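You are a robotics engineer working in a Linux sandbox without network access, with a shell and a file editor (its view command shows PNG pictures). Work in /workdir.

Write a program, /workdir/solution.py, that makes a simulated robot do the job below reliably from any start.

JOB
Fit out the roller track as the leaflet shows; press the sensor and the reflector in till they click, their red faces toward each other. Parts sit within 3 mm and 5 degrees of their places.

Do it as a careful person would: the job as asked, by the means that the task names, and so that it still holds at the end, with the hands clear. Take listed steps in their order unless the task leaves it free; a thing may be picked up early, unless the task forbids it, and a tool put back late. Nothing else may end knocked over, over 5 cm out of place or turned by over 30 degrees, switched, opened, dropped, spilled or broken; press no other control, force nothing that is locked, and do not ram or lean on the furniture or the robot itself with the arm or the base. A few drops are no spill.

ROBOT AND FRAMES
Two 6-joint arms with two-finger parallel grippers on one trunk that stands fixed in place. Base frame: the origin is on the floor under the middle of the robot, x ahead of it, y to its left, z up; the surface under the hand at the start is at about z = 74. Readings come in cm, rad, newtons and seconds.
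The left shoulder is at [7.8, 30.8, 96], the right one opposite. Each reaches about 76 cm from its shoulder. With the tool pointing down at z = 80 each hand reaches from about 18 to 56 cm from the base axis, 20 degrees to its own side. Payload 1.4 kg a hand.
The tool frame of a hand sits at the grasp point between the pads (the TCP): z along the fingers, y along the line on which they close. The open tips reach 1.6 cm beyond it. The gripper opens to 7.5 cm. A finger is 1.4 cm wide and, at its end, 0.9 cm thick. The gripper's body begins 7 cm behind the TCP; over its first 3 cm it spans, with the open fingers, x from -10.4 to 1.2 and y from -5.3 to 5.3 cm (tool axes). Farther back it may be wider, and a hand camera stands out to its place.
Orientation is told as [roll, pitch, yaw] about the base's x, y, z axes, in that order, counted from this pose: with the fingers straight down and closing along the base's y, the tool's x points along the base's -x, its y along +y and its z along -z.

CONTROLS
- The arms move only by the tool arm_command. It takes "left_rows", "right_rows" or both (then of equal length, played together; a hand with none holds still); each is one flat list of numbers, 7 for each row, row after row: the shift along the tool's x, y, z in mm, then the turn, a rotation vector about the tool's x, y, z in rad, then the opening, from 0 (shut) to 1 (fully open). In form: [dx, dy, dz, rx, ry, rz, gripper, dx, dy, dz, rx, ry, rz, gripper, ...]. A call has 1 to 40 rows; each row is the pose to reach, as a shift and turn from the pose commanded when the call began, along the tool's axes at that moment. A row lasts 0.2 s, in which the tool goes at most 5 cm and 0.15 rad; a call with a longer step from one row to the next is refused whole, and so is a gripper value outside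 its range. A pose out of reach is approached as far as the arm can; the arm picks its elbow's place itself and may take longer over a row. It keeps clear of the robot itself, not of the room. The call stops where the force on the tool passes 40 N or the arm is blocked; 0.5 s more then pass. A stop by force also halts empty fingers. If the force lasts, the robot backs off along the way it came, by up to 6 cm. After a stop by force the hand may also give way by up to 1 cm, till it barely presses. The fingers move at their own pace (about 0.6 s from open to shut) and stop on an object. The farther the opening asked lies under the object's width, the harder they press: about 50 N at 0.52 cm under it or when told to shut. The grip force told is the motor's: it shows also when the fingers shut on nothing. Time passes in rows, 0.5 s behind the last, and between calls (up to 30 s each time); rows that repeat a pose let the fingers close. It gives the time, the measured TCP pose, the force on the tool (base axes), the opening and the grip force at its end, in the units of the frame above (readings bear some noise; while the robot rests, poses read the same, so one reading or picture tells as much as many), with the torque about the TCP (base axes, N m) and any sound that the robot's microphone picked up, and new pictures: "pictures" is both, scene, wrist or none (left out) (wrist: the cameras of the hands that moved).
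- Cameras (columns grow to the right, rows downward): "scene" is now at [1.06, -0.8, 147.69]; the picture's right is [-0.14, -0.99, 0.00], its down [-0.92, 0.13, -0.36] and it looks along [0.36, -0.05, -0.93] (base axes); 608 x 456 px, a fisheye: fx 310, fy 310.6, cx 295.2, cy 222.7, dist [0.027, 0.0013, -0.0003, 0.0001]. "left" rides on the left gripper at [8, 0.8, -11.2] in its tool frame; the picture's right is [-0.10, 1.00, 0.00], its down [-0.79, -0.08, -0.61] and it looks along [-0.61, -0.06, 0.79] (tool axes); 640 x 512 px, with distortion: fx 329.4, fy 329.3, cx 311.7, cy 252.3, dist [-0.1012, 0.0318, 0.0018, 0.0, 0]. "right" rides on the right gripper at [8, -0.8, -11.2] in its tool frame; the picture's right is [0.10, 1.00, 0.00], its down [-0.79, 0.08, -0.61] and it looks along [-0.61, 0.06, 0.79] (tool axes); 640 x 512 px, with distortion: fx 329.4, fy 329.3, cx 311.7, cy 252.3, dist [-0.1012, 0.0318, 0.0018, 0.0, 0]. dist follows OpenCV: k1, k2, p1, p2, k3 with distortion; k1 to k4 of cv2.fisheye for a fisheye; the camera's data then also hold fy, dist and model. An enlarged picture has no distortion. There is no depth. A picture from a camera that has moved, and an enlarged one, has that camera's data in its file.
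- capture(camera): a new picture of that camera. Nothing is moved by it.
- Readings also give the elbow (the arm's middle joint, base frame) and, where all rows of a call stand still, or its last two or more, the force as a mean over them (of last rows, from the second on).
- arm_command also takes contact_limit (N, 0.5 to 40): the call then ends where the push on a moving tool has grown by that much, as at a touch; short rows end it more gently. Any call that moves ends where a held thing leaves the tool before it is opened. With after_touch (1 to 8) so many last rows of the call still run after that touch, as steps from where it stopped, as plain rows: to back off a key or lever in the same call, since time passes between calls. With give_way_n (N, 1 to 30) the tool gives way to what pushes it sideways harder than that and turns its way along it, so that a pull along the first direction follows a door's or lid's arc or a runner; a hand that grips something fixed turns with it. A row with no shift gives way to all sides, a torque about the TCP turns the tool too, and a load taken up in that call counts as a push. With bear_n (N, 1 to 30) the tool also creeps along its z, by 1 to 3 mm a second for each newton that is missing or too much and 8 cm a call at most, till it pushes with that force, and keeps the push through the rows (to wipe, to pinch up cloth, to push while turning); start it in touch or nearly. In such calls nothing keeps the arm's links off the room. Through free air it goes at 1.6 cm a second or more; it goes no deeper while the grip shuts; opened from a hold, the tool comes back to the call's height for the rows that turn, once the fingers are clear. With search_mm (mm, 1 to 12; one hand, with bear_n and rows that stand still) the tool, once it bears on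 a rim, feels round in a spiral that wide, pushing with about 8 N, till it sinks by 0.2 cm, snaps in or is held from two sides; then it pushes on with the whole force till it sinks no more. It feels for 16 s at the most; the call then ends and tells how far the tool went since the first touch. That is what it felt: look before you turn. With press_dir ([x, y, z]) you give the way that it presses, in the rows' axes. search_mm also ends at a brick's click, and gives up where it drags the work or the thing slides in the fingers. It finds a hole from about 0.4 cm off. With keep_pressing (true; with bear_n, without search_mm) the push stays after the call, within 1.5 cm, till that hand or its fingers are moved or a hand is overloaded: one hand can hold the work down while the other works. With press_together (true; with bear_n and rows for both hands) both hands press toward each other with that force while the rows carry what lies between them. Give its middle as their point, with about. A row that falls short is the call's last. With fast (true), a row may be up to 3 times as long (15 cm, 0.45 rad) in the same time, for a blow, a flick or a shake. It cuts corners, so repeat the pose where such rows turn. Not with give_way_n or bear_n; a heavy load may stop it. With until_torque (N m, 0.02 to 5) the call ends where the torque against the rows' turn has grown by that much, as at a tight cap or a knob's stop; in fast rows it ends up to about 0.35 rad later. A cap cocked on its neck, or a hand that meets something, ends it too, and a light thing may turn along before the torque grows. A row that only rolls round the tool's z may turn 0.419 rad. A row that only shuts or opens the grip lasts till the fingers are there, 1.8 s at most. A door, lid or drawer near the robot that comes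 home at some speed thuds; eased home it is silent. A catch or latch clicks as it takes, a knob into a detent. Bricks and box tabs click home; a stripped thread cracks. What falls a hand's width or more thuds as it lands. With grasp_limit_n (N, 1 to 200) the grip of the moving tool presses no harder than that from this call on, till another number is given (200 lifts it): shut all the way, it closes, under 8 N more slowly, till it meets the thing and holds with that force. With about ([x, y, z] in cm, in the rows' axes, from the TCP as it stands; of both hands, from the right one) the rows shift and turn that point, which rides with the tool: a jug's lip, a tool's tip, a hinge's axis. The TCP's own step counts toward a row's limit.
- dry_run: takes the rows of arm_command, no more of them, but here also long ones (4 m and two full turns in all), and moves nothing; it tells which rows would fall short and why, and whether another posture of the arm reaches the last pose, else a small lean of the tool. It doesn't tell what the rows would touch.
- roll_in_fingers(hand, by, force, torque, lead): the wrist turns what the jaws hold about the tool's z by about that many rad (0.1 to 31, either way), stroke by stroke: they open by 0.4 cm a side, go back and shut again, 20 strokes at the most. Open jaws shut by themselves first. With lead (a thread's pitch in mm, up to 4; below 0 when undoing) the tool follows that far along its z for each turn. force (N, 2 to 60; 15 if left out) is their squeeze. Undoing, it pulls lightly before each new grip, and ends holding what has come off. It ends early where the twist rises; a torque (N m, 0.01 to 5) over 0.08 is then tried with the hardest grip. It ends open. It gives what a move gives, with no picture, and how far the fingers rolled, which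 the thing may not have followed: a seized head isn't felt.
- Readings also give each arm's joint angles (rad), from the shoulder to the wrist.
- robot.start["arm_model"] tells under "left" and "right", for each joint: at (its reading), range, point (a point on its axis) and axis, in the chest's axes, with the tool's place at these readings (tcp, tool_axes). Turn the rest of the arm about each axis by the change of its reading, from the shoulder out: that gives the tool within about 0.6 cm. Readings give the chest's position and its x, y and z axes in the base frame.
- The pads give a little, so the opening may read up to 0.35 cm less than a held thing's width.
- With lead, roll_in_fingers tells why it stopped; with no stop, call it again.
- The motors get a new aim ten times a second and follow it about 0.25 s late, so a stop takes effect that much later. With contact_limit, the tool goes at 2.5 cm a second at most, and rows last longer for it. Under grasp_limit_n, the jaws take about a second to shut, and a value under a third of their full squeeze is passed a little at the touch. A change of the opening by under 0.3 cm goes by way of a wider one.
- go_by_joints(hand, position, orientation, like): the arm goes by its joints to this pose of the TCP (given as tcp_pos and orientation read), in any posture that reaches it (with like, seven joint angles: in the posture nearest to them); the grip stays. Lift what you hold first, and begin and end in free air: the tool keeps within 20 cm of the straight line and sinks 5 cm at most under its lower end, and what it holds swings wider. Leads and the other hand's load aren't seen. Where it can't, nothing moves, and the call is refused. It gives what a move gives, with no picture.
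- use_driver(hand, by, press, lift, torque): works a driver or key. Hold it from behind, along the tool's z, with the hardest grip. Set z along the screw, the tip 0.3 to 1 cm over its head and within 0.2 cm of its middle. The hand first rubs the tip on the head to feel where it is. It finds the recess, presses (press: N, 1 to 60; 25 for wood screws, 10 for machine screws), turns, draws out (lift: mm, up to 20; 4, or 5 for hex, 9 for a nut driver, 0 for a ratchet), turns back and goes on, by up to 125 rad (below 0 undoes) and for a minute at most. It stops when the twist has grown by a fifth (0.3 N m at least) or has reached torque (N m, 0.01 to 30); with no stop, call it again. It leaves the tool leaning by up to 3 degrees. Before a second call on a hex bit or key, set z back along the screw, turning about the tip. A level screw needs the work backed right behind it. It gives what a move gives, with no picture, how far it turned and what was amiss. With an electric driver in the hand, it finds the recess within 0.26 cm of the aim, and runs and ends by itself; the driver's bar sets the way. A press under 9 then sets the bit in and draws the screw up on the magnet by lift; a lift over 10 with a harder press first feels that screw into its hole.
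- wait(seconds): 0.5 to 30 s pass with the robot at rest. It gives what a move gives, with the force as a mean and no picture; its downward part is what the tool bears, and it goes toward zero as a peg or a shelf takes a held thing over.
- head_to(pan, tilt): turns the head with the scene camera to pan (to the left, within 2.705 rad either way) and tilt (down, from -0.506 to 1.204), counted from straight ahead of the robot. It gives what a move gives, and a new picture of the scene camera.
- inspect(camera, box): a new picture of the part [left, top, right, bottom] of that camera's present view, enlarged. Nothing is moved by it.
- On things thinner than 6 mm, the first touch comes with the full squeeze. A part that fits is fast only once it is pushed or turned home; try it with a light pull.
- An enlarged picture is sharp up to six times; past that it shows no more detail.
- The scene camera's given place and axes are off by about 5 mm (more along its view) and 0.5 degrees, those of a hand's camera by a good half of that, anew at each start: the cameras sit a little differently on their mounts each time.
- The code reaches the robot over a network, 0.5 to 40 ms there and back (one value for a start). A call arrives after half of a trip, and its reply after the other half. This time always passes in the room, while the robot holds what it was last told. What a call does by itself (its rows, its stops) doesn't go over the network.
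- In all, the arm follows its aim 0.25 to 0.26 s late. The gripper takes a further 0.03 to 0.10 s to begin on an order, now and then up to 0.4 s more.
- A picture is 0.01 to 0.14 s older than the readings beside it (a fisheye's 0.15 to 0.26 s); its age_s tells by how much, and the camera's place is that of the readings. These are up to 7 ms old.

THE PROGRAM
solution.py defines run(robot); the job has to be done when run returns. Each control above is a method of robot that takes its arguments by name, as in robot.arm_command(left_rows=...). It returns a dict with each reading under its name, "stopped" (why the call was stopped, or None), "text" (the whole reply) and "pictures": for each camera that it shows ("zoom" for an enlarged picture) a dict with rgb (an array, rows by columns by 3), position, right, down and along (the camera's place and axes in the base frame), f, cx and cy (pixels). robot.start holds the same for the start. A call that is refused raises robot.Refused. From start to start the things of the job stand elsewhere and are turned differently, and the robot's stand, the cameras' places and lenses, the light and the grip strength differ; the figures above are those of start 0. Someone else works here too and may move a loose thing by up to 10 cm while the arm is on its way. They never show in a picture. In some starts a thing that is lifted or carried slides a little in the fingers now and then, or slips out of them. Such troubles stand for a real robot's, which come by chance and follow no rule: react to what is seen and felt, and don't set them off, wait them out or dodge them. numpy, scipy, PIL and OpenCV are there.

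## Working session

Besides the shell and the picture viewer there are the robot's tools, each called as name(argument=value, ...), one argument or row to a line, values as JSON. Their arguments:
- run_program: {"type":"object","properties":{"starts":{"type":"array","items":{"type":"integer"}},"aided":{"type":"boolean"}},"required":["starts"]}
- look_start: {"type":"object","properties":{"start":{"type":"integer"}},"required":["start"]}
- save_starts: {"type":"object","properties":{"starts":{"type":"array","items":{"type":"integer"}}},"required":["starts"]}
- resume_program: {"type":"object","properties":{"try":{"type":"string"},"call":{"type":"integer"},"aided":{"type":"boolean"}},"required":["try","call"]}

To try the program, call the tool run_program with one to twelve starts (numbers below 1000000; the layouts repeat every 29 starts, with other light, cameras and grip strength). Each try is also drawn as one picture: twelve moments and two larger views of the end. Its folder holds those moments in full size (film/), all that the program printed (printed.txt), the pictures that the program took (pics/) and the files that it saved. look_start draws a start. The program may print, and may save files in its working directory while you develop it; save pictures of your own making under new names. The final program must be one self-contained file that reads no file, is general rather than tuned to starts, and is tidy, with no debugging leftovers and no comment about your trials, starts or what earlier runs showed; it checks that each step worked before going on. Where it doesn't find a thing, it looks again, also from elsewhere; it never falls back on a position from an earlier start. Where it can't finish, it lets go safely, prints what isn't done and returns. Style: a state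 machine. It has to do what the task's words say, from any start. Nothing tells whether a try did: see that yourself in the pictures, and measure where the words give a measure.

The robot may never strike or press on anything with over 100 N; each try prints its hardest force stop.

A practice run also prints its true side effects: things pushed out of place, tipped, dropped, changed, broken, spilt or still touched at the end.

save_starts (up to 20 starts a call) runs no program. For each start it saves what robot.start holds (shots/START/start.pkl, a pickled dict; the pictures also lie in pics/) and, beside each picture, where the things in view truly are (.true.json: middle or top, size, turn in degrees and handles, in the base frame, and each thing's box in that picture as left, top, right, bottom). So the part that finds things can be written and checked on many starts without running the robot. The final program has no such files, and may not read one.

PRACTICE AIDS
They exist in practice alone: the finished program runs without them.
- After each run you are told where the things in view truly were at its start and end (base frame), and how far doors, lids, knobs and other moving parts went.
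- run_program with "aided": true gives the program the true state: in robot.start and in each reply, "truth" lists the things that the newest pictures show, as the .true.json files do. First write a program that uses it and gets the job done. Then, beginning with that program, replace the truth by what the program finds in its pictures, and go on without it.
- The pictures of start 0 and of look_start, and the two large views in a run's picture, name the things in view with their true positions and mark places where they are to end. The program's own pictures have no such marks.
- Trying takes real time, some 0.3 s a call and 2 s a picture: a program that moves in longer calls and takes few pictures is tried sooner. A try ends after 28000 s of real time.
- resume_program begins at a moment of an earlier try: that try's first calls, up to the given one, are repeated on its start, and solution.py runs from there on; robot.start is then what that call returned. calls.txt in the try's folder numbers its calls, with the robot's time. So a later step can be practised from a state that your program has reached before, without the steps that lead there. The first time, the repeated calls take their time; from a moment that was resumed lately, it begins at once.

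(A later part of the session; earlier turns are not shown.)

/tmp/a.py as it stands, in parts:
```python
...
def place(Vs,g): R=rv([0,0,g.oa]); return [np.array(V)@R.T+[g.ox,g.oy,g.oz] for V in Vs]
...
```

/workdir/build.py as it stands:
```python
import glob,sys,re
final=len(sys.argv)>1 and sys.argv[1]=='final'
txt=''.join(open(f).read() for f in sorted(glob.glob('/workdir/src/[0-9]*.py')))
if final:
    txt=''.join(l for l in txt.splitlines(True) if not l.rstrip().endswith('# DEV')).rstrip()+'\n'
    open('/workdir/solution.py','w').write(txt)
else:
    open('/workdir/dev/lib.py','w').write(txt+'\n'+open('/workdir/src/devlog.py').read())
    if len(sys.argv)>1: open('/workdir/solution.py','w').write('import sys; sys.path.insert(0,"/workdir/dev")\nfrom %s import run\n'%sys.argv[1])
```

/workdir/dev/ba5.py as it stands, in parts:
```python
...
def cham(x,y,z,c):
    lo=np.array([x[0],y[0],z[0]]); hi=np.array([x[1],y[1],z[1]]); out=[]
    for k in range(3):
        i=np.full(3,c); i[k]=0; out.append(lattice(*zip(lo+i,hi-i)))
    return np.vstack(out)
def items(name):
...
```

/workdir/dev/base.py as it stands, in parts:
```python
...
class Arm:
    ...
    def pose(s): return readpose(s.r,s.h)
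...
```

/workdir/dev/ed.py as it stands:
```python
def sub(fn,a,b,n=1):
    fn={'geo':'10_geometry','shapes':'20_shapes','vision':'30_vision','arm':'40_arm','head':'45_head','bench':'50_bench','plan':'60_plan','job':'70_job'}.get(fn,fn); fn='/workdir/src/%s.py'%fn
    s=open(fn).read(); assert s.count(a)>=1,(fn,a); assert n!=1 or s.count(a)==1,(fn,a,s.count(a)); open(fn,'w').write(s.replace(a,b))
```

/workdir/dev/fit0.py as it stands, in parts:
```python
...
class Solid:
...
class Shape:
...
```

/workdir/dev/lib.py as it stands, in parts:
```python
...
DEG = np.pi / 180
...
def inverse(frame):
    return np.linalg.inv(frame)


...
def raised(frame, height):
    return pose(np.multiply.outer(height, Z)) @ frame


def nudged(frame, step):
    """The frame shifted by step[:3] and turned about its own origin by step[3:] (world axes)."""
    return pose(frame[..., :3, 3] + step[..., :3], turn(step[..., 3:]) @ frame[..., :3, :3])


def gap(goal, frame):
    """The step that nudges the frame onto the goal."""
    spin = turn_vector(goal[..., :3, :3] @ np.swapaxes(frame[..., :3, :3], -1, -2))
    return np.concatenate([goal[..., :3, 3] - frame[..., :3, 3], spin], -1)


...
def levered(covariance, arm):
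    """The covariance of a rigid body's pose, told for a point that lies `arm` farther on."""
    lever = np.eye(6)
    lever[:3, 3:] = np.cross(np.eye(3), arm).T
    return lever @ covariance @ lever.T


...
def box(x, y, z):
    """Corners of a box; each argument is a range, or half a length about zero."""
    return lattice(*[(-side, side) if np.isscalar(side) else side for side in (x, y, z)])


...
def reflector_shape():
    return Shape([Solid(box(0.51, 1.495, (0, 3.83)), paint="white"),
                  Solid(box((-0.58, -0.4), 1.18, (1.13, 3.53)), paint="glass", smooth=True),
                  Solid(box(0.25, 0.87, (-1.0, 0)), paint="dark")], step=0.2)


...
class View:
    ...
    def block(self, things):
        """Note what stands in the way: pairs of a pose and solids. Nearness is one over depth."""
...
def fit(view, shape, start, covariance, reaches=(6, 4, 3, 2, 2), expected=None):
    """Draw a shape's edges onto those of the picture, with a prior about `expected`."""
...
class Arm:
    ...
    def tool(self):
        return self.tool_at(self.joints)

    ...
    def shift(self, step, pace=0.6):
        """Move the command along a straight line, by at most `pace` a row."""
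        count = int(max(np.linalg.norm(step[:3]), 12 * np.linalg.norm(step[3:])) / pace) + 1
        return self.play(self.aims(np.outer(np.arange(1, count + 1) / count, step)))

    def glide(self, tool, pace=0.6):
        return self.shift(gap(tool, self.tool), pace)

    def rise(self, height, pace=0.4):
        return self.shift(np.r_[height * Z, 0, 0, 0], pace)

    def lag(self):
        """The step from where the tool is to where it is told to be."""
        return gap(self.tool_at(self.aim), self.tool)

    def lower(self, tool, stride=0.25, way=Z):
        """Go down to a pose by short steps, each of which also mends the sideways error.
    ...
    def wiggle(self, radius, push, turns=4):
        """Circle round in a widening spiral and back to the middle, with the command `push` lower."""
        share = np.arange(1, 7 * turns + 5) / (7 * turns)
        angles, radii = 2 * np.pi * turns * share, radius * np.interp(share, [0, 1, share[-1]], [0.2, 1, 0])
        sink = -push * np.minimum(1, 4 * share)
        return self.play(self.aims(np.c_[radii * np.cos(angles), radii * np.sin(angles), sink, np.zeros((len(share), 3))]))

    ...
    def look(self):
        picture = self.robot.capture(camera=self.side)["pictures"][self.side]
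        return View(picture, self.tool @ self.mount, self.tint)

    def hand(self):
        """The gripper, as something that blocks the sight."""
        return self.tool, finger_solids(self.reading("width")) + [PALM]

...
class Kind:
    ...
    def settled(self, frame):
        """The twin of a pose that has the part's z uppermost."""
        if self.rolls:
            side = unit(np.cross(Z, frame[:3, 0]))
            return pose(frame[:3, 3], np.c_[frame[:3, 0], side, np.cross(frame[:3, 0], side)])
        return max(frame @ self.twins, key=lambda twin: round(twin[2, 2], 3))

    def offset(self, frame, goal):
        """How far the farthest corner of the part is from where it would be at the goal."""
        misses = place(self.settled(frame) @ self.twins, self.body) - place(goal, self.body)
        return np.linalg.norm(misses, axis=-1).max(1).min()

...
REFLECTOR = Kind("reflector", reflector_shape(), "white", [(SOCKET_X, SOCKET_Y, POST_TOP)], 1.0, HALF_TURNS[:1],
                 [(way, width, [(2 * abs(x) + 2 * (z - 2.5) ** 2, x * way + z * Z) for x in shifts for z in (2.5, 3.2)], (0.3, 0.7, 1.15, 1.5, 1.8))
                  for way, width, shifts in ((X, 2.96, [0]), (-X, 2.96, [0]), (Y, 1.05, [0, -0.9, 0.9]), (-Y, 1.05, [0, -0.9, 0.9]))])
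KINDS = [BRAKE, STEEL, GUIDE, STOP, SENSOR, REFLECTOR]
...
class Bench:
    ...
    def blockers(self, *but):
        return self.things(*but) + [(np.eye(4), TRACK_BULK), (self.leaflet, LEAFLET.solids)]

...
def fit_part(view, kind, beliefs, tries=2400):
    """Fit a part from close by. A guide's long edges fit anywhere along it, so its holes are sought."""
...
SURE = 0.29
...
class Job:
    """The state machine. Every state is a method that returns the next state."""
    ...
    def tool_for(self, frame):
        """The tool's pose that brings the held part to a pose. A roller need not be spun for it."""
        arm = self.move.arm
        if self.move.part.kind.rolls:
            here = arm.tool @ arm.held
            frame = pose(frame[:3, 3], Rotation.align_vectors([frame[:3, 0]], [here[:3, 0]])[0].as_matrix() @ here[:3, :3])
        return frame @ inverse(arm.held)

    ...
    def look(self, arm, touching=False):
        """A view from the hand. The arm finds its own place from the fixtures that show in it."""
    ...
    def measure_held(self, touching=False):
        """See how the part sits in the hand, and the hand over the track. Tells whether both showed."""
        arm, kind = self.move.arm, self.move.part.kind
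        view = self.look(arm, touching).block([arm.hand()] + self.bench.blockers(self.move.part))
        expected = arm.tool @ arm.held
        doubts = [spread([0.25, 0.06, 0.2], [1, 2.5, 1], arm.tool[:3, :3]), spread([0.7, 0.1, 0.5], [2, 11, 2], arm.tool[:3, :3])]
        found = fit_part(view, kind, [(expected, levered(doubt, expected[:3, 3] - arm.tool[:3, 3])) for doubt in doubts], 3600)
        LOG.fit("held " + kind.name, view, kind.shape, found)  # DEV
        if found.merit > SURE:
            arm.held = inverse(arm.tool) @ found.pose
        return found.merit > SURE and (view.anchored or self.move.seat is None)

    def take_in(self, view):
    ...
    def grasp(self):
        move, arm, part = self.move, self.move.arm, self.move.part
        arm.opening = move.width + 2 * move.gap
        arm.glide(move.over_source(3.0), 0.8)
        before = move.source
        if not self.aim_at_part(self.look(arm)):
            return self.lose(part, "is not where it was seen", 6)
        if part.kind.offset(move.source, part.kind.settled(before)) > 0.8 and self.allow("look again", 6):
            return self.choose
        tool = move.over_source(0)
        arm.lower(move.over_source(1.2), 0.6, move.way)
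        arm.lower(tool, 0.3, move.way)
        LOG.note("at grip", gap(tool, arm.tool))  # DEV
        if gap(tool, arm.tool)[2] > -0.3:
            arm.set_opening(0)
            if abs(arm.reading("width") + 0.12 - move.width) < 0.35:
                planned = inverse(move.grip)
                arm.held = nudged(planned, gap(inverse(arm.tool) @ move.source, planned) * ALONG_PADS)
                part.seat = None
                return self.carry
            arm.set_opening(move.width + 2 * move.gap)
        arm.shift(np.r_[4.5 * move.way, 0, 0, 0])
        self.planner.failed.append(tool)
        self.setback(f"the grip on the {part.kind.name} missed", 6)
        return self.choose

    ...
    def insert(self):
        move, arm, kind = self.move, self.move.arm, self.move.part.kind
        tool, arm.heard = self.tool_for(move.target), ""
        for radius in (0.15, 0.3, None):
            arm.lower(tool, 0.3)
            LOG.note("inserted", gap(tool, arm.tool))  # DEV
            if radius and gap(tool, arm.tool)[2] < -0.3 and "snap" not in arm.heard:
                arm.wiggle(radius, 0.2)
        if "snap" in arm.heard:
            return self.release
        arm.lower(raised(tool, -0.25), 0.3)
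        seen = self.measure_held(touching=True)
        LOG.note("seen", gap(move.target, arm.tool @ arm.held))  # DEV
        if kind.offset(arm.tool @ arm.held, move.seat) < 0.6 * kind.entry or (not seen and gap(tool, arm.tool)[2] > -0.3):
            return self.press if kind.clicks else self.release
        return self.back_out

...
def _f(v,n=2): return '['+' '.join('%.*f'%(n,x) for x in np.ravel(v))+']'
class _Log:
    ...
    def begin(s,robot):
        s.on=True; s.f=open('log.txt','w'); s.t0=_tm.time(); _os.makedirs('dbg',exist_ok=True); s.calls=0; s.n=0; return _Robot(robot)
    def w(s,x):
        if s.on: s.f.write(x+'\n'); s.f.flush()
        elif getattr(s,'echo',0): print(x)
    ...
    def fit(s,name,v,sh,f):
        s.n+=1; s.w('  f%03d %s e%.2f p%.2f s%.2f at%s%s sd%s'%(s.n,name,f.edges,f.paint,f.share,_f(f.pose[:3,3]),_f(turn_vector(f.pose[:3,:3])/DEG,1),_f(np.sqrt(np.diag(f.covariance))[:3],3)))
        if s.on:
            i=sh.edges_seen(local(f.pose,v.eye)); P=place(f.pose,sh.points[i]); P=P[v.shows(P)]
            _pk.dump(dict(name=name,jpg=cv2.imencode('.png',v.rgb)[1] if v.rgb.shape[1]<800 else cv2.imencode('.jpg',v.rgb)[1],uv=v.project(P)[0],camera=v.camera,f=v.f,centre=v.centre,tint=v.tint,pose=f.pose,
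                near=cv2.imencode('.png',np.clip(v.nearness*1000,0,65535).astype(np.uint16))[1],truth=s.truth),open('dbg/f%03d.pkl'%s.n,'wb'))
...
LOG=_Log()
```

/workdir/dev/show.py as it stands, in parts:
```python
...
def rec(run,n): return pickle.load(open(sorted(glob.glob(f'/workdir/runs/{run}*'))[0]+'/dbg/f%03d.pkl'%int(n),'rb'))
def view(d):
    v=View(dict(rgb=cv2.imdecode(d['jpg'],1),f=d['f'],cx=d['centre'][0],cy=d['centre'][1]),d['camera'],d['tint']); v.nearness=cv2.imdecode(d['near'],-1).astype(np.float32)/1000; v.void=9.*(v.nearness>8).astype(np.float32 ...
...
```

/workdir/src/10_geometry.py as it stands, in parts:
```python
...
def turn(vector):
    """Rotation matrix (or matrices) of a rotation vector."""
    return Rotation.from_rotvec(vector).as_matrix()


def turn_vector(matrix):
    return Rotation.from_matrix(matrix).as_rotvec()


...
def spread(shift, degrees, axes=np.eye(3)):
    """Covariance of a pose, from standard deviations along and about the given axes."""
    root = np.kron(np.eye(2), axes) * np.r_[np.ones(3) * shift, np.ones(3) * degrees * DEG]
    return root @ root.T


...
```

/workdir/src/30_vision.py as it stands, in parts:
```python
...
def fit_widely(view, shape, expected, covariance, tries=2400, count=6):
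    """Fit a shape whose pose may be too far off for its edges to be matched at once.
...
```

```bash
cd /workdir/dev; cat > x4.py <<'E'
from tk import *
from show import view,rec
from ba5 import cham
def mk(body,L,tx=.22,g=(1.13,3.55),gx=.57,**k): return Shape([Solid(body,paint='white'),Solid(box((-gx,-.4),1.185,g),paint='glass',smooth=True),Solid(box(tx,.87,(-L,0)),paint='dark')],step=.2,**k),L
M={'old':(REFLECTOR.shape,1.0),'plain':mk(box(.5,1.48,(0,3.83)),.95),'cham':mk(cham((-.51,.51),(-1.495,1.495),(0,3.87),.06),.95),'cham.9':mk(cham((-.51,.51),(-1.5,1.5),(0,3.95),.08),.9,g=(1.2,3.6))}
for a in sys.argv[1:]:
    run,n=a.split(':'); d=rec(run,n); v=view(d); out=''
    for name,(sh,L) in M.items():
        f=fit_widely(v,sh,d['pose'],spread(.3,5),600)
        out+=' %s e%.2f tip%s r%s |'%(name,f.edges,place(f.pose,np.array([[0,0,-L]]))[0],np.round(turn_vector(f.pose[:3,:3]@turn(-Z*np.arctan2(f.pose[1,0],f.pose[0,0])))[:2]/DEG,1))
    print(a[4:],out)
E
python x4.py 021_start1:{241,34,243,245,247,249,253,259} 021_start10:{170,172,178,184} 021_start5:{194,200} 020_start4:{250,252,258,260} | sed 's/  */ /g'
```

```text
start1:241 old e0.70 tip[ -2.1 -24.74 -0.08] r[ 0.4 -0.8] | plain e0.72 tip[ -2.17 -24.75 0.02] r[ 0.3 -0.9] | cham e0.57 tip[ -2.19 -24.74 0. ] r[ 0.1 -0.1] | cham.9 e0.57 tip[ -2.15 -24.74 -0.04] r[ 0.2 -0.1] |
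start1:34 old e0.78 tip[ -1.03 -14.8 0.9 ] r[-0.3 -1.2] | plain e0.78 tip[ -1.07 -14.83 1.04] r[-0.2 -1.4] | cham e0.64 tip[ -1.15 -14.88 1.23] r[ 0.6 -2. ] | cham.9 e0.56 tip[ -1.1 -14.85 1.19] r[ 0.9 -2.7] |
start1:243 old e0.65 tip[ 7.57 -11.43 7.61] r[-4.4 0.2] | plain e0.65 tip[ 7.57 -11.44 7.67] r[-4.3 0.4] | cham e0.58 tip[ 7.56 -11.58 7.71] r[-5. 0.2] | cham.9 e0.55 tip[ 7.57 -11.48 7.65] r[-5.2 0.1] |
start1:245 old e0.67 tip[ 7.2 -10.57 7.25] r[0.2 0.1] | plain e0.70 tip[ 7.21 -10.56 7.3 ] r[0.4 0. ] | cham e0.61 tip[ 7.2 -10.66 7.3 ] r[-0. 0.] | cham.9 e0.57 tip[ 7.21 -10.62 7.27] r[-0.8 -0.2] |
start1:247 old e0.65 tip[ 7.52 -10.49 6.2 ] r[1.1 0.1] | plain e0.69 tip[ 7.52 -10.46 6.25] r[1.3 0.2] | cham e0.59 tip[ 7.51 -10.55 6.24] r[0.9 0.1] | cham.9 e0.57 tip[ 7.51 -10.51 6.22] r[0.3 0.2] |
start1:249 old e0.70 tip[ 7.4 -10.69 7.88] r[0.4 0.7] | plain e0.74 tip[ 7.41 -10.71 7.94] r[0.5 0.5] | cham e0.62 tip[ 7.39 -10.88 7.96] r[-0.4 0.8] | cham.9 e0.57 tip[ 7.41 -10.78 7.92] r[-0.7 0.1] |
start1:253 old e0.67 tip[ 7.52 -10.32 6.18] r[ 1.2 -0.3] | plain e0.71 tip[ 7.52 -10.4 6.26] r[ 1.2 -0.2] | cham e0.58 tip[ 7.51 -10.48 6.25] r[ 0.6 -0.3] | cham.9 e0.57 tip[ 7.52 -10.43 6.22] r[ 0.1 -0.4] |
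start1:259 old e0.66 tip[ 7.52 -10.31 6.19] r[1.1 0.1] | plain e0.66 tip[ 7.52 -10.3 6.24] r[1.3 0. ] | cham e0.59 tip[ 7.52 -10.41 6.25] r[ 0.4 -0. ] | cham.9 e0.56 tip[ 7.52 -10.34 6.21] r[ 0.2 -0.1] |
start10:170 old e0.71 tip[ 2.69 -20.7 -0.01] r[-0.5 0.2] | plain e0.68 tip[ 2.66 -20.64 0.12] r[-0.4 0.2] | cham e0.58 tip[ 2.71 -20.67 0.03] r[0.1 0.1] | cham.9 e0.59 tip[ 2.69 -20.68 0.02] r[-0. 0.2] |
start10:172 old e0.76 tip[ 2.73 -20.71 -0.06] r[-0.9 0.1] | plain e0.70 tip[ 2.71 -20.65 0.06] r[-0.8 0.1] | cham e0.61 tip[ 2.7 -20.61 0.1 ] r[-0.7 0.1] | cham.9 e0.61 tip[ 2.72 -20.67 -0.01] r[-0.2 0.3] |
start10:178 old e0.70 tip[ 7.58 -10.49 6.13] r[ 0.3 -0.7] | plain e0.71 tip[ 7.55 -10.48 6.16] r[ 0.4 -0. ] | cham e0.65 tip[ 7.45 -10.49 6.26] r[0.3 0.4] | cham.9 e0.68 tip[ 7.45 -10.5 6.27] r[ 0.2 -0. ] |
start10:184 old e0.66 tip[ 7.53 -10.68 5.17] r[ 0.2 -1. ] | plain e0.65 tip[ 7.48 -10.69 5.3 ] r[ 0.1 -1.1] | cham e0.57 tip[ 7.52 -10.7 5.29] r[ 0. -2.3] | cham.9 e0.53 tip[ 7.45 -10.7 5.31] r[-0.1 -0.7] |
start5:194 old e0.85 tip[ -0.45 -45.43 0.09] r[-0.2 0.1] | plain e0.87 tip[ -0.5 -45.38 0.22] r[-0.1 0.2] | cham e0.73 tip[ -0.52 -45.36 0.24] r[-0. 0.4] | cham.9 e0.71 tip[ -0.5 -45.37 0.2 ] r[0.1 0.4] |
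start5:200 old e0.75 tip[ 7.47 -10.72 5.28] r[-0.3 -0.8] | plain e0.73 tip[ 7.43 -10.71 5.38] r[ 0. -0.7] | cham e0.66 tip[ 7.38 -10.7 5.42] r[ 0. -0.] | cham.9 e0.65 tip[ 7.41 -10.71 5.4 ] r[-0.2 -0.2] |
start4:250 old e0.71 tip[ 11.47 -12.78 -0.12] r[ 0.2 -1.3] | plain e0.69 tip[ 11.4 -12.76 -0.04] r[ 0.4 -0.6] | cham e0.60 tip[ 11.4 -12.75 -0.02] r[ 0.4 -1.6] | cham.9 e0.59 tip[ 11.41 -12.83 -0.04] r[-0.7 -1.6] |
start4:252 old e0.49 tip[ 11.4 -12.79 0.05] r[-0.4 -2.4] | plain e0.58 tip[ 11.25 -12.8 0.17] r[-0.4 -0.8] | cham e0.54 tip[ 11.22 -12.78 0.2 ] r[-0. -0.6] | cham.9 e0.55 tip[ 11.28 -12.78 0.13] r[-0.3 -0.6] |
start4:258 old e0.63 tip[ 7.54 -10.74 5.33] r[-1. -1.8] | plain e0.67 tip[ 7.49 -10.7 5.43] r[-0.1 -2.2] | cham e0.55 tip[ 8.01 -10.6 5.6 ] r[ 1.1 -10.9] | cham.9 e0.64 tip[ 7.58 -10.67 5.4 ] r[ 0.2 -4.4] |
start4:260 old e0.72 tip[ 7.49 -10.73 5.26] r[ 0. -0.7] | plain e0.69 tip[ 7.5 -10.67 5.27] r[ 0.9 -0.5] | cham e0.58 tip[ 7.59 -10.64 5.3 ] r[ 1.4 -3. ] | cham.9 e0.57 tip[ 7.59 -10.67 5.23] r[ 0.9 -2.5] |
```

```bash
cd /workdir/dev; python - <<'E'
from ed import sub
sub('shapes','''Solid(box(0.51, 1.495, (0, 3.83)), paint="white"),
                  Solid(box((-0.58, -0.4), 1.18, (1.13, 3.53)), paint="glass", smooth=True),
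                  Solid(box(0.25, 0.87, (-1.0, 0)), paint="dark")''','''Solid(box(0.5, 1.485, (0, 3.85)), paint="white"),
                  Solid(box((-0.57, -0.4), 1.185, (1.13, 3.55)), paint="glass", smooth=True),
                  Solid(box(0.22, 0.87, (-0.95, 0)), paint="dark")''')
# in-hand belief: anchored at the grip
sub('job','''        arm, kind = self.move.arm, self.move.part.kind
        view = self.look(arm, touching).block([arm.hand()] + self.bench.blockers(self.move.part))
        expected = arm.tool @ arm.held
        doubts = [spread([0.25, 0.06, 0.2], [1, 2.5, 1], arm.tool[:3, :3]), spread([0.7, 0.1, 0.5], [2, 11, 2], arm.tool[:3, :3])]
        found = fit_part(view, kind, [(expected, levered(doubt, expected[:3, 3] - arm.tool[:3, 3])) for doubt in doubts], 3600)
        LOG.fit("held " + kind.name, view, kind.shape, found)  # DEV
        if found.merit > SURE:
            arm.held = inverse(arm.tool) @ found.pose
        return found.merit > SURE and (view.anchored or self.move.seat is None)
''','''        move, arm, kind = self.move, self.move.arm, self.move.part.kind
        view = self.look(arm, touching).block([arm.hand()] + self.bench.blockers(move.part))
        firm, slid = spread([0.25, 0.06, 0.2], [0.8, 1.5, 0.8], arm.tool[:3, :3]), spread([0.7, 0.1, 0.5], [2, 11, 2], arm.tool[:3, :3])
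        beliefs = [(arm.tool @ held, levered(doubt, arm.tool[:3, :3] @ held[:3, 3])) for held, doubt in ((move.gripped, firm), (arm.held, slid))]
        found = fit_part(view, kind, beliefs, 3600)
        LOG.fit("held " + kind.name, view, kind.shape, found)  # DEV
        if found.merit > SURE:
            arm.held = inverse(arm.tool) @ found.pose
            if kind.offset(found.pose, kind.settled(beliefs[0][0])) > 0.5:
                move.gripped = arm.held
        return found.merit > SURE and (view.anchored or move.seat is None)
''')
sub('job','''                arm.held = nudged(planned,''','''                arm.held = move.gripped = nudged(planned,''')
E
cat > exp.py <<'E'
import lib,traceback,json,os,glob,numpy as np
from lib import *
def trials(job,n):
    arm,move=job.move.arm,job.move; kind=move.part.kind; rng=np.random.default_rng(1); out=[]
    for k in range(n):
        r=[0,.1,.16,.2][k%4]; a=rng.uniform(0,6.28); off=pose([r*np.cos(a),r*np.sin(a),0])
        for h,st in ((.9,.45),(.1,.2)):
            if h<.5: job.measure_held()
            over=off@job.tool_for(raised(move.target,kind.entry+h))
            if gap(over,arm.tool)[2]>-2*st: arm.glide(raised(over,2.5*st),.3)
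            arm.lower(over,st)
        rd=gap(arm.tool@arm.held,move.target); keep=arm.trim,arm.held
        job.measure_held(touching=True); seen=gap(arm.tool@arm.held,move.target); arm.trim,arm.held=keep
        goal=off@job.tool_for(raised(move.target,.45)); arm.lower(goal,.3); at=gap(arm.tool@arm.held,move.target); res='direct'
        if at[2]>.72:
            var=(k//4+k)%4; res='fail%d'%var
            if var: arm.rise(-arm.lag()[2]-.3,.3)
            for i,rad in enumerate([(.15,.3),(.2,.35),(.35,.55),(.55,.8)][var]):
                arm.wiggle(rad,0 if var else .2,turns=5 if var else 4)
                if gap(arm.tool@arm.held,move.target)[2]<.72: res='w%d.%d'%(var,i); break
            if var and res[0]=='f':
                arm.lower(goal,.3)
                if gap(arm.tool@arm.held,move.target)[2]<.72: res='w%d.p'%var
        LOG.w('TRIAL %d off%s read%s seen%s touch%s %s end%s'%(k,lib._f(off[:2,3]),lib._f(rd[:3]),lib._f(seen[:3]),lib._f(at[:3]),res,lib._f(gap(arm.tool@arm.held,move.target)[:3])))
        if 'snap' in arm.heard: LOG.w('TRIAL snapped'); break
        height=kind.entry+1.8+gap(move.target,arm.tool@arm.held)[2]
        arm.shift(np.r_[-arm.lag()[:2]*.7,height-arm.lag()[2],0,0,0],.4)
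def run(robot):
    L=lib.LOG; L.skip=KINDS[:5]; robot=L.begin(robot); lib.cv2.setNumThreads(1)
    thin=os.getcwd().endswith('start10')
    R=REFLECTOR; R.pick_costs=R.pick_costs+50*((R.widths<2)!=thin); R.picks=np.transpose(np.unravel_index(np.argsort(R.pick_costs,axis=None),R.pick_costs.shape))
    def insert(self): trials(self,36)
    Job.insert=insert
    try: lib.run(robot)
    except Exception: L.w(traceback.format_exc()); print(traceback.format_exc()[-600:])
E
cd ..; python build.py exp
```

```text
(no output)
```

run_program(
  starts=[5,10],
)

```text
start 5: the program ran to its end; ended at 1342 s after 745 calls; force stops 0; side effects: rt reflector is still touched; picture: runs/023_start5/film.png
truly, at the start (base frame, cm): steel roller middle [36.2, 17.7, 75.8], turned 151.0 degrees; steel roller middle [26.4, 45.0, 75.1], turned 88.0 degrees; brake roller middle [51.9, 35.2, 75.4], turned -74.0 degrees; steel roller middle [30.5, 34.4, 75.7], turned -90.0 degrees; steel roller middle [48.3, 22.5, 75.7], turned 110.0 degrees; brake roller middle [35.9, 43.1, 75.6], turned 172.0 degrees; steel roller middle [33.6, 4.9, 75.9], turned 154.0 degrees; side guide middle [41.7, -27.4, 74.9], turned -4.0 degrees; side guide middle [50.5, -33.8, 74.9], turned -6.0 degrees; end stop middle [44.7, -39.8, 77.6], turned -90.0 degrees; light sensor middle [36.4, -10.7, 76.9], turned -79.0 degrees; reflector middle [34.3, -46.6, 76.4], turned -143.0 degrees; blanking block middle [18.5, -65.0, 75.7], turned -90.0 degrees; solenoid valve middle [28.5, -69.0, 76.3], turned -90.0 degrees; solenoid valve middle [8.5, -65.0, 76.3], turned -90.0 degrees; leaflet middle [56.4, -2.6, 87.3], turned -90.0 degrees
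truly, at the end (base frame, cm): steel roller middle [57.9, 28.5, 75.1], turned 90.0 degrees; steel roller middle [26.4, 45.0, 75.1], turned 88.0 degrees; brake roller middle [60.3, 38.1, 75.1], turned -74.0 degrees; steel roller middle [30.5, 34.4, 75.7], turned -90.0 degrees; steel roller middle [48.3, 22.5, 75.7], turned 110.0 degrees; brake roller middle [35.9, 43.1, 75.6], turned 172.0 degrees; steel roller middle [55.4, 45.7, 75.1], turned -90.0 degrees; side guide middle [41.7, -27.4, 74.9], turned -4.0 degrees; side guide middle [50.5, -33.8, 74.9], turned -6.0 degrees; light sensor middle [43.2, 26.8, 76.7], turned -30.0 degrees; reflector middle [42.3, -12.4, 84.2], turned -90.0 degrees; leaflet middle [56.4, -2.6, 87.3], turned -90.0 degrees; pallet box middle [30.5, 55.6, 75.8], turned -90.0 degrees; pallet box middle [30.5, 60.8, 75.8], turned -90.0 degrees; pallet box middle [30.5, 66.0, 75.8], turned -90.0 degrees; pallet box middle [30.5, 71.2, 75.8], turned -90.0 degrees

start 10: the program ran to its end; ended at 925 s after 596 calls; force stops 0; side effects: rt reflector is still touched; picture: runs/023_start10/film.png
truly, at the start (base frame, cm): steel roller middle [48.9, 24.7, 75.7], turned -80.0 degrees; steel roller middle [45.9, 19.8, 75.1], turned -106.0 degrees; brake roller middle [55.2, 3.0, 75.1], turned -6.0 degrees; steel roller middle [67.1, 30.2, 75.1], turned -174.0 degrees; steel roller middle [63.1, 42.9, 75.1], turned 25.0 degrees; brake roller middle [31.9, 35.7, 75.1], turned -7.0 degrees; steel roller middle [49.5, 44.4, 75.1], turned 102.0 degrees; side guide middle [47.4, -25.6, 74.9], turned -1.0 degrees; side guide middle [56.3, -32.5, 74.9], turned -2.0 degrees; end stop middle [54.7, -39.8, 77.6], turned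 -90.0 degrees; light sensor middle [32.8, -34.2, 76.1], turned 85.0 degrees; reflector middle [47.4, -21.9, 76.4], turned -162.0 degrees; pallet box middle [40.5, 55.6, 75.8], turned -90.0 degrees; pallet box middle [40.5, 60.8, 75.8], turned -90.0 degrees; pallet box middle [40.5, 66.0, 75.8], turned -90.0 degrees; pallet box middle [40.5, 71.2, 75.8], turned -90.0 degrees
truly, at the end (base frame, cm): steel roller middle [48.9, 24.7, 75.7], turned -80.0 degrees; steel roller middle [45.9, 19.8, 75.1], turned -106.0 degrees; brake roller middle [55.2, 3.0, 75.1], turned -6.0 degrees; steel roller middle [67.1, 30.2, 75.1], turned -174.0 degrees; steel roller middle [63.1, 42.9, 75.1], turned 25.0 degrees; brake roller middle [31.9, 35.7, 75.1], turned -7.0 degrees; steel roller middle [49.5, 44.4, 75.1], turned 102.0 degrees; side guide middle [47.4, -25.6, 74.9], turned -1.0 degrees; side guide middle [56.3, -32.5, 74.9], turned -2.0 degrees; light sensor middle [32.8, -34.2, 76.1], turned 85.0 degrees; reflector middle [51.9, -11.0, 84.7], turned -92.0 degrees; leaflet middle [68.8, -1.0, 87.3], turned -90.0 degrees; pallet box middle [40.5, 55.6, 75.8], turned -90.0 degrees; pallet box middle [40.5, 60.8, 75.8], turned -90.0 degrees; pallet box middle [40.5, 66.0, 75.8], turned -90.0 degrees; pallet box middle [40.5, 71.2, 75.8], turned -90.0 degrees
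Setback: the reflector is hard to see in the hand.
Setback: the reflector is hard to see in the hand.
```

```bash
cd /workdir; for s in 5 10; do grep "MOVE refl\|TRIAL" runs/023_start$s/log.txt | sed 's/TRIAL //; s/-0\./-./g; s/\b0\./ ./g' | cut -c1-130; done
```

```text
  MOVE reflector right from [-.4 -45.5 2.9] to [7.4 -10.7 6.2] cost  .1 tilt 7/7 spin 0 pad [ .1  .0] depth  .88 gap 1.30/1.30
0 off[-.00 -.00] read[ .02  .00 1.16] seen[ .05 -.01 1.17] touch[ .02 -.05  .47] direct end[ .02 -.05  .47]
1 off[ .10 -.03] read[ .02 -.08 1.19] seen[ .03 -.08 1.18] touch[ .04  .01  .45] direct end[ .04  .01  .45]
2 off[ .10  .13] read[ .11  .17 1.16] seen[ .15  .11 1.15] touch[ .13  .20  .93] fail2 end[ .21  .16  .94]
3 off[ .19 -.06] read[ .25 -.08 1.15] seen[ .25 -.09 1.15] touch[ .09 -.04  .41] direct end[ .09 -.04  .41]
4 off[-.00  .00] read[ .08  .04 1.16] seen[ .15 -.02 1.13] touch[-.03 -.01  .46] direct end[-.03 -.01  .46]
5 off[-.09  .05] read[-.09  .04  .99] seen[-.15  .03  .99] touch[-.12  .06  .91] w2.1 end[ .03  .01  .35]
6 off[ .07 -.14] read[ .05 -.09 1.01] seen[ .05 -.05  .99] touch[ .09 -.08  .51] direct end[ .09 -.08  .51]
7 off[-.17  .11] read[-.16  .14 1.21] seen[-.13  .14 1.21] touch[-.24  .10  .95] fail0 end[-.17  .15  .91]
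8 off[-.00 -.00] read[-.01 -.04  .84] seen[ .02 -.05  .82] touch[ .05  .02  .56] direct end[ .05  .02  .56]
9 off[ .10  .02] read[ .11  .00  .98] seen[ .22 -.09 1.01] touch[ .01  .04  .13] direct end[ .01  .04  .13]
10 off[ .00 -.16] read[-.04 -.19 1.11] seen[-.01 -.23 1.07] touch[ .02 -.18  .95] fail0 end[ .13 -.10  .93]
11 off[-.19 -.05] read[-.19 -.03 1.18] seen[-.15 -.04 1.14] touch[-.03  .04  .53] direct end[-.03  .04  .53]
12 off[-.00  .00] read[-.07 -.00 1.18] seen[-.09  .05 1.13] touch[-.05  .05  .23] direct end[-.05  .05  .23]
13 off[ .02 -.10] read[ .01 -.09  .95] seen[ .02 -.06  .92] touch[ .08 -.09  .46] direct end[ .08 -.09  .46]
14 off[-.05  .15] read[-.15  .11 1.00] seen[-.11  .14  .94] touch[-.11  .07  .95] w1.0 end[ .03  .01  .70]
15 off[-.19  .06] read[-.18  .07 1.11] seen[-.24  .14 1.06] touch[-.11  .14  .97] w2.1 end[-.05  .05  .37]
16 off[ .00  .00] read[-.00 -.00  .93] seen[ .02  .00  .90] touch[-.02 -.03  .24] direct end[-.02 -.03  .24]
17 off[-.08  .06] read[-.10  .02 1.05] seen[-.15  .10 1.03] touch[-.02  .03  .29] direct end[-.02  .03  .29]
18 off[ .05  .15] read[ .01  .14  .97] seen[ .03  .18  .95] touch[ .03  .15  .94] fail2 end[ .16  .26  .92]
19 off[-.02  .20] read[-.05  .13 1.05] seen[-.04  .15 1.00] touch[-.04  .20  .96] w3.1 end[-.01  .04  .35]
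20 off[-.00 -.00] read[-.08 -.07 1.00] seen[-.05 -.11  .97] touch[ .07  .03  .46] direct end[ .07  .03  .46]
21 off[-.02  .10] read[-.08  .00  .94] seen[-.04  .03  .91] touch[-.03  .08  .54] direct end[-.03  .08  .54]
22 off[-.16  .02] read[-.31 -.05 1.05] seen[-.35  .03 1.05] touch[-.11 -.03  .91] w3.0 end[ .01 -.02  .31]
23 off[ .20 -.02] read[ .18 -.03 1.11] seen[ .17  .01 1.13] touch[ .10 -.09  .54] direct end[ .10 -.09  .54]
24 off[ .00 -.00] read[ .09  .01  .97] seen[ .08 -.02  .98] touch[ .02  .03  .49] direct end[ .02  .03  .49]
25 off[-.02 -.10] read[-.05 -.13 1.13] seen[-.05 -.06 1.14] touch[ .02 -.06  .47] direct end[ .02 -.06  .47]
26 off[-.15 -.04] read[-.17 -.02 1.13] seen[-.09 -.06 1.11] touch[-.05 -.01  .38] direct end[-.05 -.01  .38]
27 off[-.03  .20] read[-.01  .23 1.14] seen[ .03  .18 1.12] touch[-.00  .22  .92] fail1 end[ .03  .28  .93]
28 off[ .00  .00] read[-.00 -.15 1.17] seen[ .01 -.16 1.16] touch[-.03  .08  .47] direct end[-.03  .08  .47]
29 off[ .10 -.02] read[ .10 -.04 1.19] seen[ .15 -.09 1.15] touch[ .02  .01  .32] direct end[ .02  .01  .32]
30 off[-.16 -.02] read[-.16 -.05 1.05] seen[-.12 -.11  .99] touch[-.04  .00  .54] direct end[-.04  .00  .54]
31 off[ .15  .13] read[ .20  .14 1.02] seen[ .16  .25  .97] touch[ .20  .21  .90] w2.1 end[ .05 -.00  .44]
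32 off[-.00 -.00] read[ .11  .04 1.06] seen[ .11  .04 1.07] touch[-.01  .02  .36] direct end[-.01  .02  .36]
33 off[ .02 -.10] read[ .03 -.14 1.22] seen[ .06 -.13 1.24] touch[ .03  .00  .41] direct end[ .03  .00  .41]
34 off[-.12 -.10] read[-.26 -.19 1.11] seen[-.20 -.23 1.06] touch[-.23 -.13  .94] w2.0 end[-.03  .01  .52]
35 off[ .17 -.10] read[ .17 -.10 1.14] seen[ .18 -.08 1.14] touch[ .22 -.09  .94] fail3 end[ .44 -.10  .96]
  MOVE reflector right from [2.8 -20.6 2.9] to [7.4 -10.7 6.2] cost  .9 tilt 22/22 spin 0 pad [ .0  .2] depth  .92 gap  .80/1.30
0 off[-.00 -.00] read[-.00 -.05 1.10] seen[-.03  .00 1.10] touch[-.06  .01  .19] direct end[-.06  .01  .19]
1 off[ .10 -.03] read[ .05 -.13 1.16] seen[ .06 -.15 1.11] touch[ .07 -.04  .48] direct end[ .07 -.04  .48]
2 off[ .10  .13] read[ .09  .04 1.09] seen[ .12  .09 1.11] touch[ .03  .14  .12] direct end[ .03  .14  .12]
3 off[ .19 -.06] read[ .01 -.04  .63] seen[ .03 -.09  .52] touch[ .23 -.14  .27] direct end[ .23 -.14  .27]
4 off[-.00  .00] read[-.13 -.06 1.15] seen[-.10 -.11 1.13] touch[-.07 -.03  .54] direct end[-.07 -.03  .54]
5 off[-.09  .05] read[-.11  .14 1.19] seen[-.13  .11 1.17] touch[ .02 -.00  .51] direct end[ .02 -.00  .51]
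6 off[ .07 -.14] read[ .05 -.13  .96] seen[ .01 -.09  .95] touch[ .07 -.10  .49] direct end[ .07 -.10  .49]
7 off[-.17  .11] read[-.15  .06 1.17] seen[-.14  .07 1.08] touch[-.17  .16  .33] direct end[-.17  .16  .33]
8 off[-.00 -.00] read[ .10 -.01  .90] seen[ .03 -.04  .80] touch[-.00 -.03  .44] direct end[-.00 -.03  .44]
9 off[ .10  .02] read[ .05 -.10 1.16] seen[ .08 -.14 1.16] touch[ .13  .01  .50] direct end[ .13  .01  .50]
10 off[ .00 -.16] read[-.04 -.16 1.03] seen[-.05 -.17 1.06] touch[-.02 -.11  .53] direct end[-.02 -.11  .53]
11 off[-.19 -.05] read[-.26 -.02 1.10] seen[-.24 -.11 1.11] touch[-.19  .03  .14] direct end[-.19  .03  .14]
12 off[-.00  .00] read[ .01  .01 1.21] seen[ .04 -.06 1.21] touch[-.11 -.04  .52] direct end[-.11 -.04  .52]
13 off[ .02 -.10] read[ .07 -.09 1.07] seen[ .06 -.08 1.05] touch[-.01 -.05  .36] direct end[-.01 -.05  .36]
14 off[-.05  .15] read[-.07  .15 1.21] seen[-.04  .13 1.17] touch[-.05  .31  .33] direct end[-.05  .31  .33]
15 off[-.19  .06] read[-.29  .10 1.18] seen[-.29  .12 1.15] touch[-.25 -.06  .24] direct end[-.25 -.06  .24]
16 off[ .00  .00] read[ .08  .02 1.11] seen[ .12 -.04 1.14] touch[ .01 -.02  .44] direct end[ .01 -.02  .44]
17 off[-.08  .06] read[-.08  .05 1.10] seen[-.06  .01 1.10] touch[-.22  .03  .45] direct end[-.22  .03  .45]
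18 off[ .05  .15] read[-.03  .15 1.17] seen[-.03  .13 1.16] touch[ .04  .18  .44] direct end[ .04  .18  .44]
19 off[-.02  .20] read[ .03  .17 1.13] seen[-.01  .24 1.14] touch[ .03  .18  .28] direct end[ .03  .18  .28]
20 off[-.00 -.00] read[ .08 -.03 1.08] seen[ .07  .03 1.09] touch[ .01 -.01  .43] direct end[ .01 -.01  .43]
21 off[-.02  .10] read[-.12  .05 1.16] seen[-.11  .04 1.17] touch[-.01  .18  .57] direct end[-.01  .18  .57]
22 off[-.16  .02] read[-.06  .04 1.17] seen[-.08  .12 1.17] touch[-.13  .06  .34] direct end[-.13  .06  .34]
23 off[ .20 -.02] read[ .13 -.03  .82] seen[ .12  .02  .81] touch[ .16 -.04  .47] direct end[ .16 -.04  .47]
24 off[ .00 -.00] read[ .11  .01 1.14] seen[ .13 -.04 1.17] touch[-.03  .03  .56] direct end[-.03  .03  .56]
25 off[-.02 -.10] read[-.09 -.14 1.15] seen[-.10 -.07 1.16] touch[-.14 -.21  .52] direct end[-.14 -.21  .52]
26 off[-.15 -.04] read[-.30 -.12 1.07] seen[-.30 -.08 1.06] touch[-.26 -.00  .37] direct end[-.26 -.00  .37]
27 off[-.03  .20] read[ .08  .22 1.16] seen[ .09  .29 1.17] touch[-.31  .19  .35] direct end[-.31  .19  .35]
28 off[ .00  .00] read[ .06  .04 1.19] seen[ .02  .01 1.09] touch[-.10 -.05  .53] direct end[-.10 -.05  .53]
29 off[ .10 -.02] read[ .10  .01 1.15] seen[ .10 -.07 1.18] touch[ .10 -.02  .50] direct end[ .10 -.02  .50]
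30 off[-.16 -.02] read[-.26 -.05  .91] seen[-.22 -.12  .90] touch[-.04  .03  .57] direct end[-.04  .03  .57]
31 off[ .15  .13] read[ .11  .15 1.11] seen[ .12  .17 1.11] touch[ .21  .19  .54] direct end[ .21  .19  .54]
32 off[-.00 -.00] read[-.07  .00 1.04] seen[-.09  .03 1.04] touch[-.02  .03  .43] direct end[-.02  .03  .43]
33 off[ .02 -.10] read[ .08 -.10 1.12] seen[ .10 -.11 1.12] touch[-.12 -.04  .50] direct end[-.12 -.04  .50]
34 off[-.12 -.10] read[-.16 -.12 1.17] seen[-.14 -.20 1.15] touch[-.16 -.13  .47] direct end[-.16 -.13  .47]
35 off[ .17 -.10] read[ .15 -.09 1.01] seen[ .19 -.12 1.06] touch[ .19 -.12  .46] direct end[ .19 -.12  .46]
```

```bash
cd /workdir; grep -n "held refl\|TRIAL" runs/023_start10/log.txt | sed -n '1,9p;80,86p' | cut -c1-120; awk '/TRIAL 26/,/TRIAL 27/' runs/023_start10/log.txt | cut -c1-120; cd dev; python show.py 023_start10 $(grep "held refl" ../runs/023_start10/log.txt | sed -n '1p;4p;57p;58p' | cut -c4-6) -c -s360
```

```text
59:  f021 held reflector e0.75 p0.38 s0.81 at[7.54 -11.17 9.58][-2.3 0.2 -1.0] sd[0.020 0.076 0.050]
66:  f023 held reflector e0.67 p0.40 s0.79 at[7.46 -10.77 8.25][-1.1 -0.1 -0.1] sd[0.019 0.086 0.050]
78:  f025 held reflector e0.64 p0.39 s0.78 at[7.40 -10.70 8.20][-1.1 0.2 -0.3] sd[0.020 0.086 0.051]
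86:  f027 held reflector e0.68 p0.38 s0.78 at[7.45 -10.76 7.40][-1.1 -0.1 -0.3] sd[0.018 0.073 0.049]
90:TRIAL 0 off[-0.00 -0.00] read[-0.00 -0.05 1.10] seen[-0.03 0.00 1.10] touch[-0.06 0.01 0.19] direct end[-0.06 0.01 0.
100:  f029 held reflector e0.45 p0.70 s0.84 at[7.93 -12.62 7.87][-20.5 -5.0 0.4] sd[0.012 0.112 0.089]
105:  f031 held reflector e0.70 p0.38 s0.72 at[7.24 -9.20 8.34][18.7 4.9 -0.6] sd[0.016 0.101 0.030]
108:TRIAL 1 off[0.10 -0.03] read[0.05 -0.13 1.16] seen[0.06 -0.15 1.11] touch[0.07 -0.04 0.48] direct end[0.07 -0.04 0.4
117:  f033 held reflector e0.68 p0.39 s0.72 at[7.20 -9.19 8.75][18.6 4.9 -0.9] sd[0.016 0.103 0.031]
542:TRIAL 25 off[-0.02 -0.10] read[-0.09 -0.14 1.15] seen[-0.10 -0.07 1.16] touch[-0.14 -0.21 0.52] direct end[-0.14 -0.
551:  f129 held reflector e0.70 p0.38 s0.72 at[7.05 -9.14 8.78][18.7 4.5 -0.7] sd[0.016 0.101 0.031]
556:  f131 held reflector e0.70 p0.38 s0.71 at[6.90 -9.13 8.29][18.8 4.6 -0.9] sd[0.017 0.102 0.031]
559:TRIAL 26 off[-0.15 -0.04] read[-0.30 -0.12 1.07] seen[-0.30 -0.08 1.06] touch[-0.26 -0.00 0.37] direct end[-0.26 -0.
568:  f133 held reflector e0.70 p0.38 s0.71 at[7.09 -8.82 8.90][18.7 4.7 -0.6] sd[0.017 0.102 0.031]
573:  f135 held reflector e0.70 p0.38 s0.72 at[7.27 -8.78 8.40][18.8 4.5 -0.7] sd[0.016 0.101 0.030]
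575:TRIAL 27 off[-0.03 0.20] read[0.08 0.22 1.16] seen[0.09 0.29 1.17] touch[-0.31 0.19 0.35] direct end[-0.31 0.19 0.35
TRIAL 26 off[-0.15 -0.04] read[-0.30 -0.12 1.07] seen[-0.30 -0.08 1.06] touch[-0.26 -0.00 0.37] direct end[-0.26 -0.00 0
  c463 r n7  at[6.96 -9.98 11.68] lag[0.11 0.08 0.65] w1.00 F[-0 0 -2] 
  c464 r n4  at[7.45 -9.73 12.91] lag[-0.09 0.08 0.29] w1.00 F[13 1 -0] 
  c465 r n6  at[7.24 -9.69 12.60] lag[0.01 0.04 0.15] w1.00 F[-0 -1 1] 
  c466 r n6  at[7.28 -9.81 12.31] lag[-0.03 0.13 -0.01] w1.00 F[1 -0 1] 
  c467 r n6  at[7.23 -9.70 12.01] lag[0.01 0.07 -0.16] w1.00 F[-6 -0 -0] 
  c468 r n6  at[7.30 -9.69 11.78] lag[-0.05 0.04 -0.38] w1.00 F[1 0 1] 
  c469 r n4  at[7.23 -9.70 11.21] lag[-0.00 0.03 -0.16] w1.00 F[11 0 0] 
  f132 locate e0.70 p1.00 s0.49 at[0.06 -0.00 -0.01][-0.0 -0.1 -0.1] sd[0.008 0.014 0.008]
  f133 held reflector e0.70 p0.38 s0.71 at[7.09 -8.82 8.90][18.7 4.7 -0.6] sd[0.017 0.102 0.031]
  c471 r n6  at[7.23 -9.78 11.06] lag[-0.00 0.10 -0.22] w1.00 F[3 0 1] 
  c472 r n6  at[7.30 -9.71 10.85] lag[-0.06 0.05 -0.21] w1.00 F[-2 -0 0] 
  c473 r n6  at[7.36 -9.72 10.69] lag[-0.15 0.05 -0.25] w1.00 F[0 0 0] 
  f134 locate e0.70 p1.00 s0.48 at[-0.03 -0.08 0.00][-0.0 0.1 0.1] sd[0.008 0.016 0.008]
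  f135 held reflector e0.70 p0.38 s0.72 at[7.27 -8.78 8.40][18.8 4.5 -0.7] sd[0.016 0.101 0.030]
  c475 r n6  at[7.01 -9.74 9.88] lag[0.14 0.07 0.26] w1.00 F[3 -0 -0] 
TRIAL 27 off[-0.03 0.20] read[0.08 0.22 1.16] seen[0.09 0.29 1.17] touch[-0.31 0.19 0.35] direct end[-0.31 0.19 0.35]
```

View /workdir/pics/show.png

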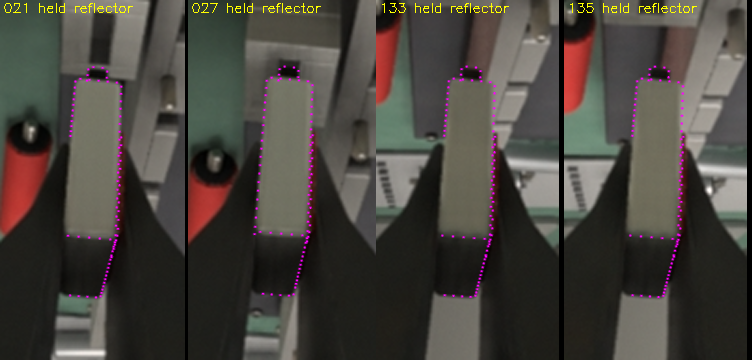

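```bash
cd /workdir; sed -n '/^class Fit/,/^def fit(/p' src/30_vision.py; sed -n '/^def outline_scores/,/^def /p' src/30_vision.py; sed -n 90,108p runs/023_start10/log.txt | cut -c1-120; cat runs/02[013]*/log.txt | grep " held " | sed 's/.* held \(.*\) e\([0-9.]*\) p\([0-9.]*\) s\([0-9.]*\) .*/\1,\2,\3,\4/' | python -c "
import sys,collections,numpy as np
D=collections.defaultdict(list)
for l in sys.stdin:
    a=l.strip().split(','); D[a[0]].append(list(map(float,a[1:])))
for k,v in D.items(): print(k,len(v),np.percentile(v,[0,5,50],axis=0).T.round(2).tolist())"
```

```text
class Fit:
    """A shape's pose as a view shows it."""

    def __init__(self, frame, covariance, edges=0.0, paint=0.0, share=0.0):
        self.pose, self.covariance = frame, covariance
        self.edges, self.paint, self.share = edges, paint, share

    @property
    def merit(self):
        return self.edges * self.paint * self.share**0.3


def fit(view, shape, start, covariance, reaches=(6, 4, 3, 2, 2), expected=None):
def outline_scores(view, grain, shape, frames):
    """How well the picture's edges agree with the shape at each of some nearby poses."""
    middle = frames[len(frames) // 2]
    index = shape.edges_seen(local(middle, view.eye))
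    ticks = np.cumsum(shape.weights[index])
    index = index[np.searchsorted(ticks, np.linspace(0.5, ticks[-1] - 0.5, int(min(48 + ticks[-1] / 6, ticks[-1]))))]
    normals = view.edge_normals(place(middle, shape.points[index]), shape.directions[index] @ middle[:3, :3].T)[1]
    into = (inverse(view.camera) @ frames).astype(np.float32)
    points = np.c_[shape.points[index], np.ones(len(index))].T.astype(np.float32)
    x, y, depth = (into[:, row] @ points for row in range(3))
    scale = view.f / np.maximum(depth, 0.5)
    u, v = x * scale + float(view.centre[0]), y * scale + float(view.centre[1])
    shown = cv2.remap(view.nearness, u, v, cv2.INTER_NEAREST, borderValue=9) * (depth - 0.4) < 1
    agreement = cv2.remap(grain, u, v, cv2.INTER_NEAREST) * shown[..., None]
    return agreement.reshape(len(frames), -1) @ doubled(normals).ravel() / (shown.sum(1) + 0.3 * len(index))


def best_apart(shape, frames, scores, count, distance):
TRIAL 0 off[-0.00 -0.00] read[-0.00 -0.05 1.10] seen[-0.03 0.00 1.10] touch[-0.06 0.01 0.19] direct end[-0.06 0.01 0.19]
  c72 r n8  at[7.26 -10.90 11.05] lag[0.12 0.08 0.53] w1.00 F[-2 -0 -1] 
  c73 r n3  at[7.43 -10.87 11.63] lag[0.19 0.08 0.71] w1.00 F[-0 0 -1] 
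  c74 r n6  at[7.52 -10.77 11.56] lag[0.14 -0.03 0.33] w1.00 F[-4 -1 -1] 
  c75 r n6  at[7.51 -10.90 11.16] lag[0.14 0.04 0.28] w1.00 F[5 2 1] 
  c76 r n6  at[7.50 -10.79 10.81] lag[0.14 -0.06 0.18] w1.00 F[6 2 2] 
  c77 r n2  at[7.52 -10.88 10.97] lag[0.11 -0.02 -0.11] w1.00 F[-5 -1 -0] 
  c78 r n4  at[7.62 -10.86 10.87] lag[-0.00 -0.03 -0.30] w1.00 F[1 0 0] 
  c79 r n3  at[7.60 -10.83 10.69] lag[-0.06 -0.07 -0.31] w1.00 F[1 -0 1] 
  f028 locate e0.69 p1.00 s0.36 at[0.07 -0.06 0.01][0.1 0.0 -0.1] sd[0.012 0.010 0.012]
  f029 held reflector e0.45 p0.70 s0.84 at[7.93 -12.62 7.87][-20.5 -5.0 0.4] sd[0.012 0.112 0.089]
  c81 r n15  at[7.32 -9.99 11.00] lag[0.01 -0.05 -0.18] w1.00 F[1 1 1] 
  c82 r n6  at[7.34 -10.06 10.79] lag[0.03 0.04 -0.16] w1.00 F[1 1 1] 
  c83 r n5  at[7.35 -10.06 10.69] lag[0.05 0.11 -0.22] w1.00 F[-0 1 1] 
  f030 locate e0.70 p1.00 s0.49 at[0.01 0.02 0.03][-0.0 -0.1 -0.0] sd[0.008 0.013 0.008]
  f031 held reflector e0.70 p0.38 s0.72 at[7.24 -9.20 8.34][18.7 4.9 -0.6] sd[0.016 0.101 0.030]
  c85 r n6  at[7.44 -9.87 10.34] lag[-0.03 -0.03 -0.17] w1.00 F[2 -0 0] 
  c86 r n6  at[7.37 -9.97 10.01] lag[0.01 0.02 -0.14] w1.00 F[7 0 1] 
TRIAL 1 off[0.10 -0.03] read[0.05 -0.13 1.16] seen[0.06 -0.15 1.11] touch[0.07 -0.04 0.48] direct end[0.07 -0.04 0.48]
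brake roller 37 [[0.34, 0.48, 0.72], [0.71, 0.78, 0.94], [0.2, 0.3, 0.72]]
steel roller 109 [[0.43, 0.54, 0.73], [0.68, 0.77, 0.91], [0.3, 0.35, 0.71]]
side guide 33 [[0.54, 0.55, 0.76], [0.83, 0.85, 0.9], [0.34, 0.35, 0.51]]
end stop 35 [[0.35, 0.4, 0.65], [0.64, 0.69, 0.82], [0.49, 0.55, 0.66]]
sensor 22 [[0.58, 0.59, 0.67], [0.63, 0.64, 0.9], [0.68, 0.7, 0.77]]
reflector 203 [[0.34, 0.45, 0.7], [0.38, 0.38, 0.58], [0.58, 0.67, 0.76]]
```

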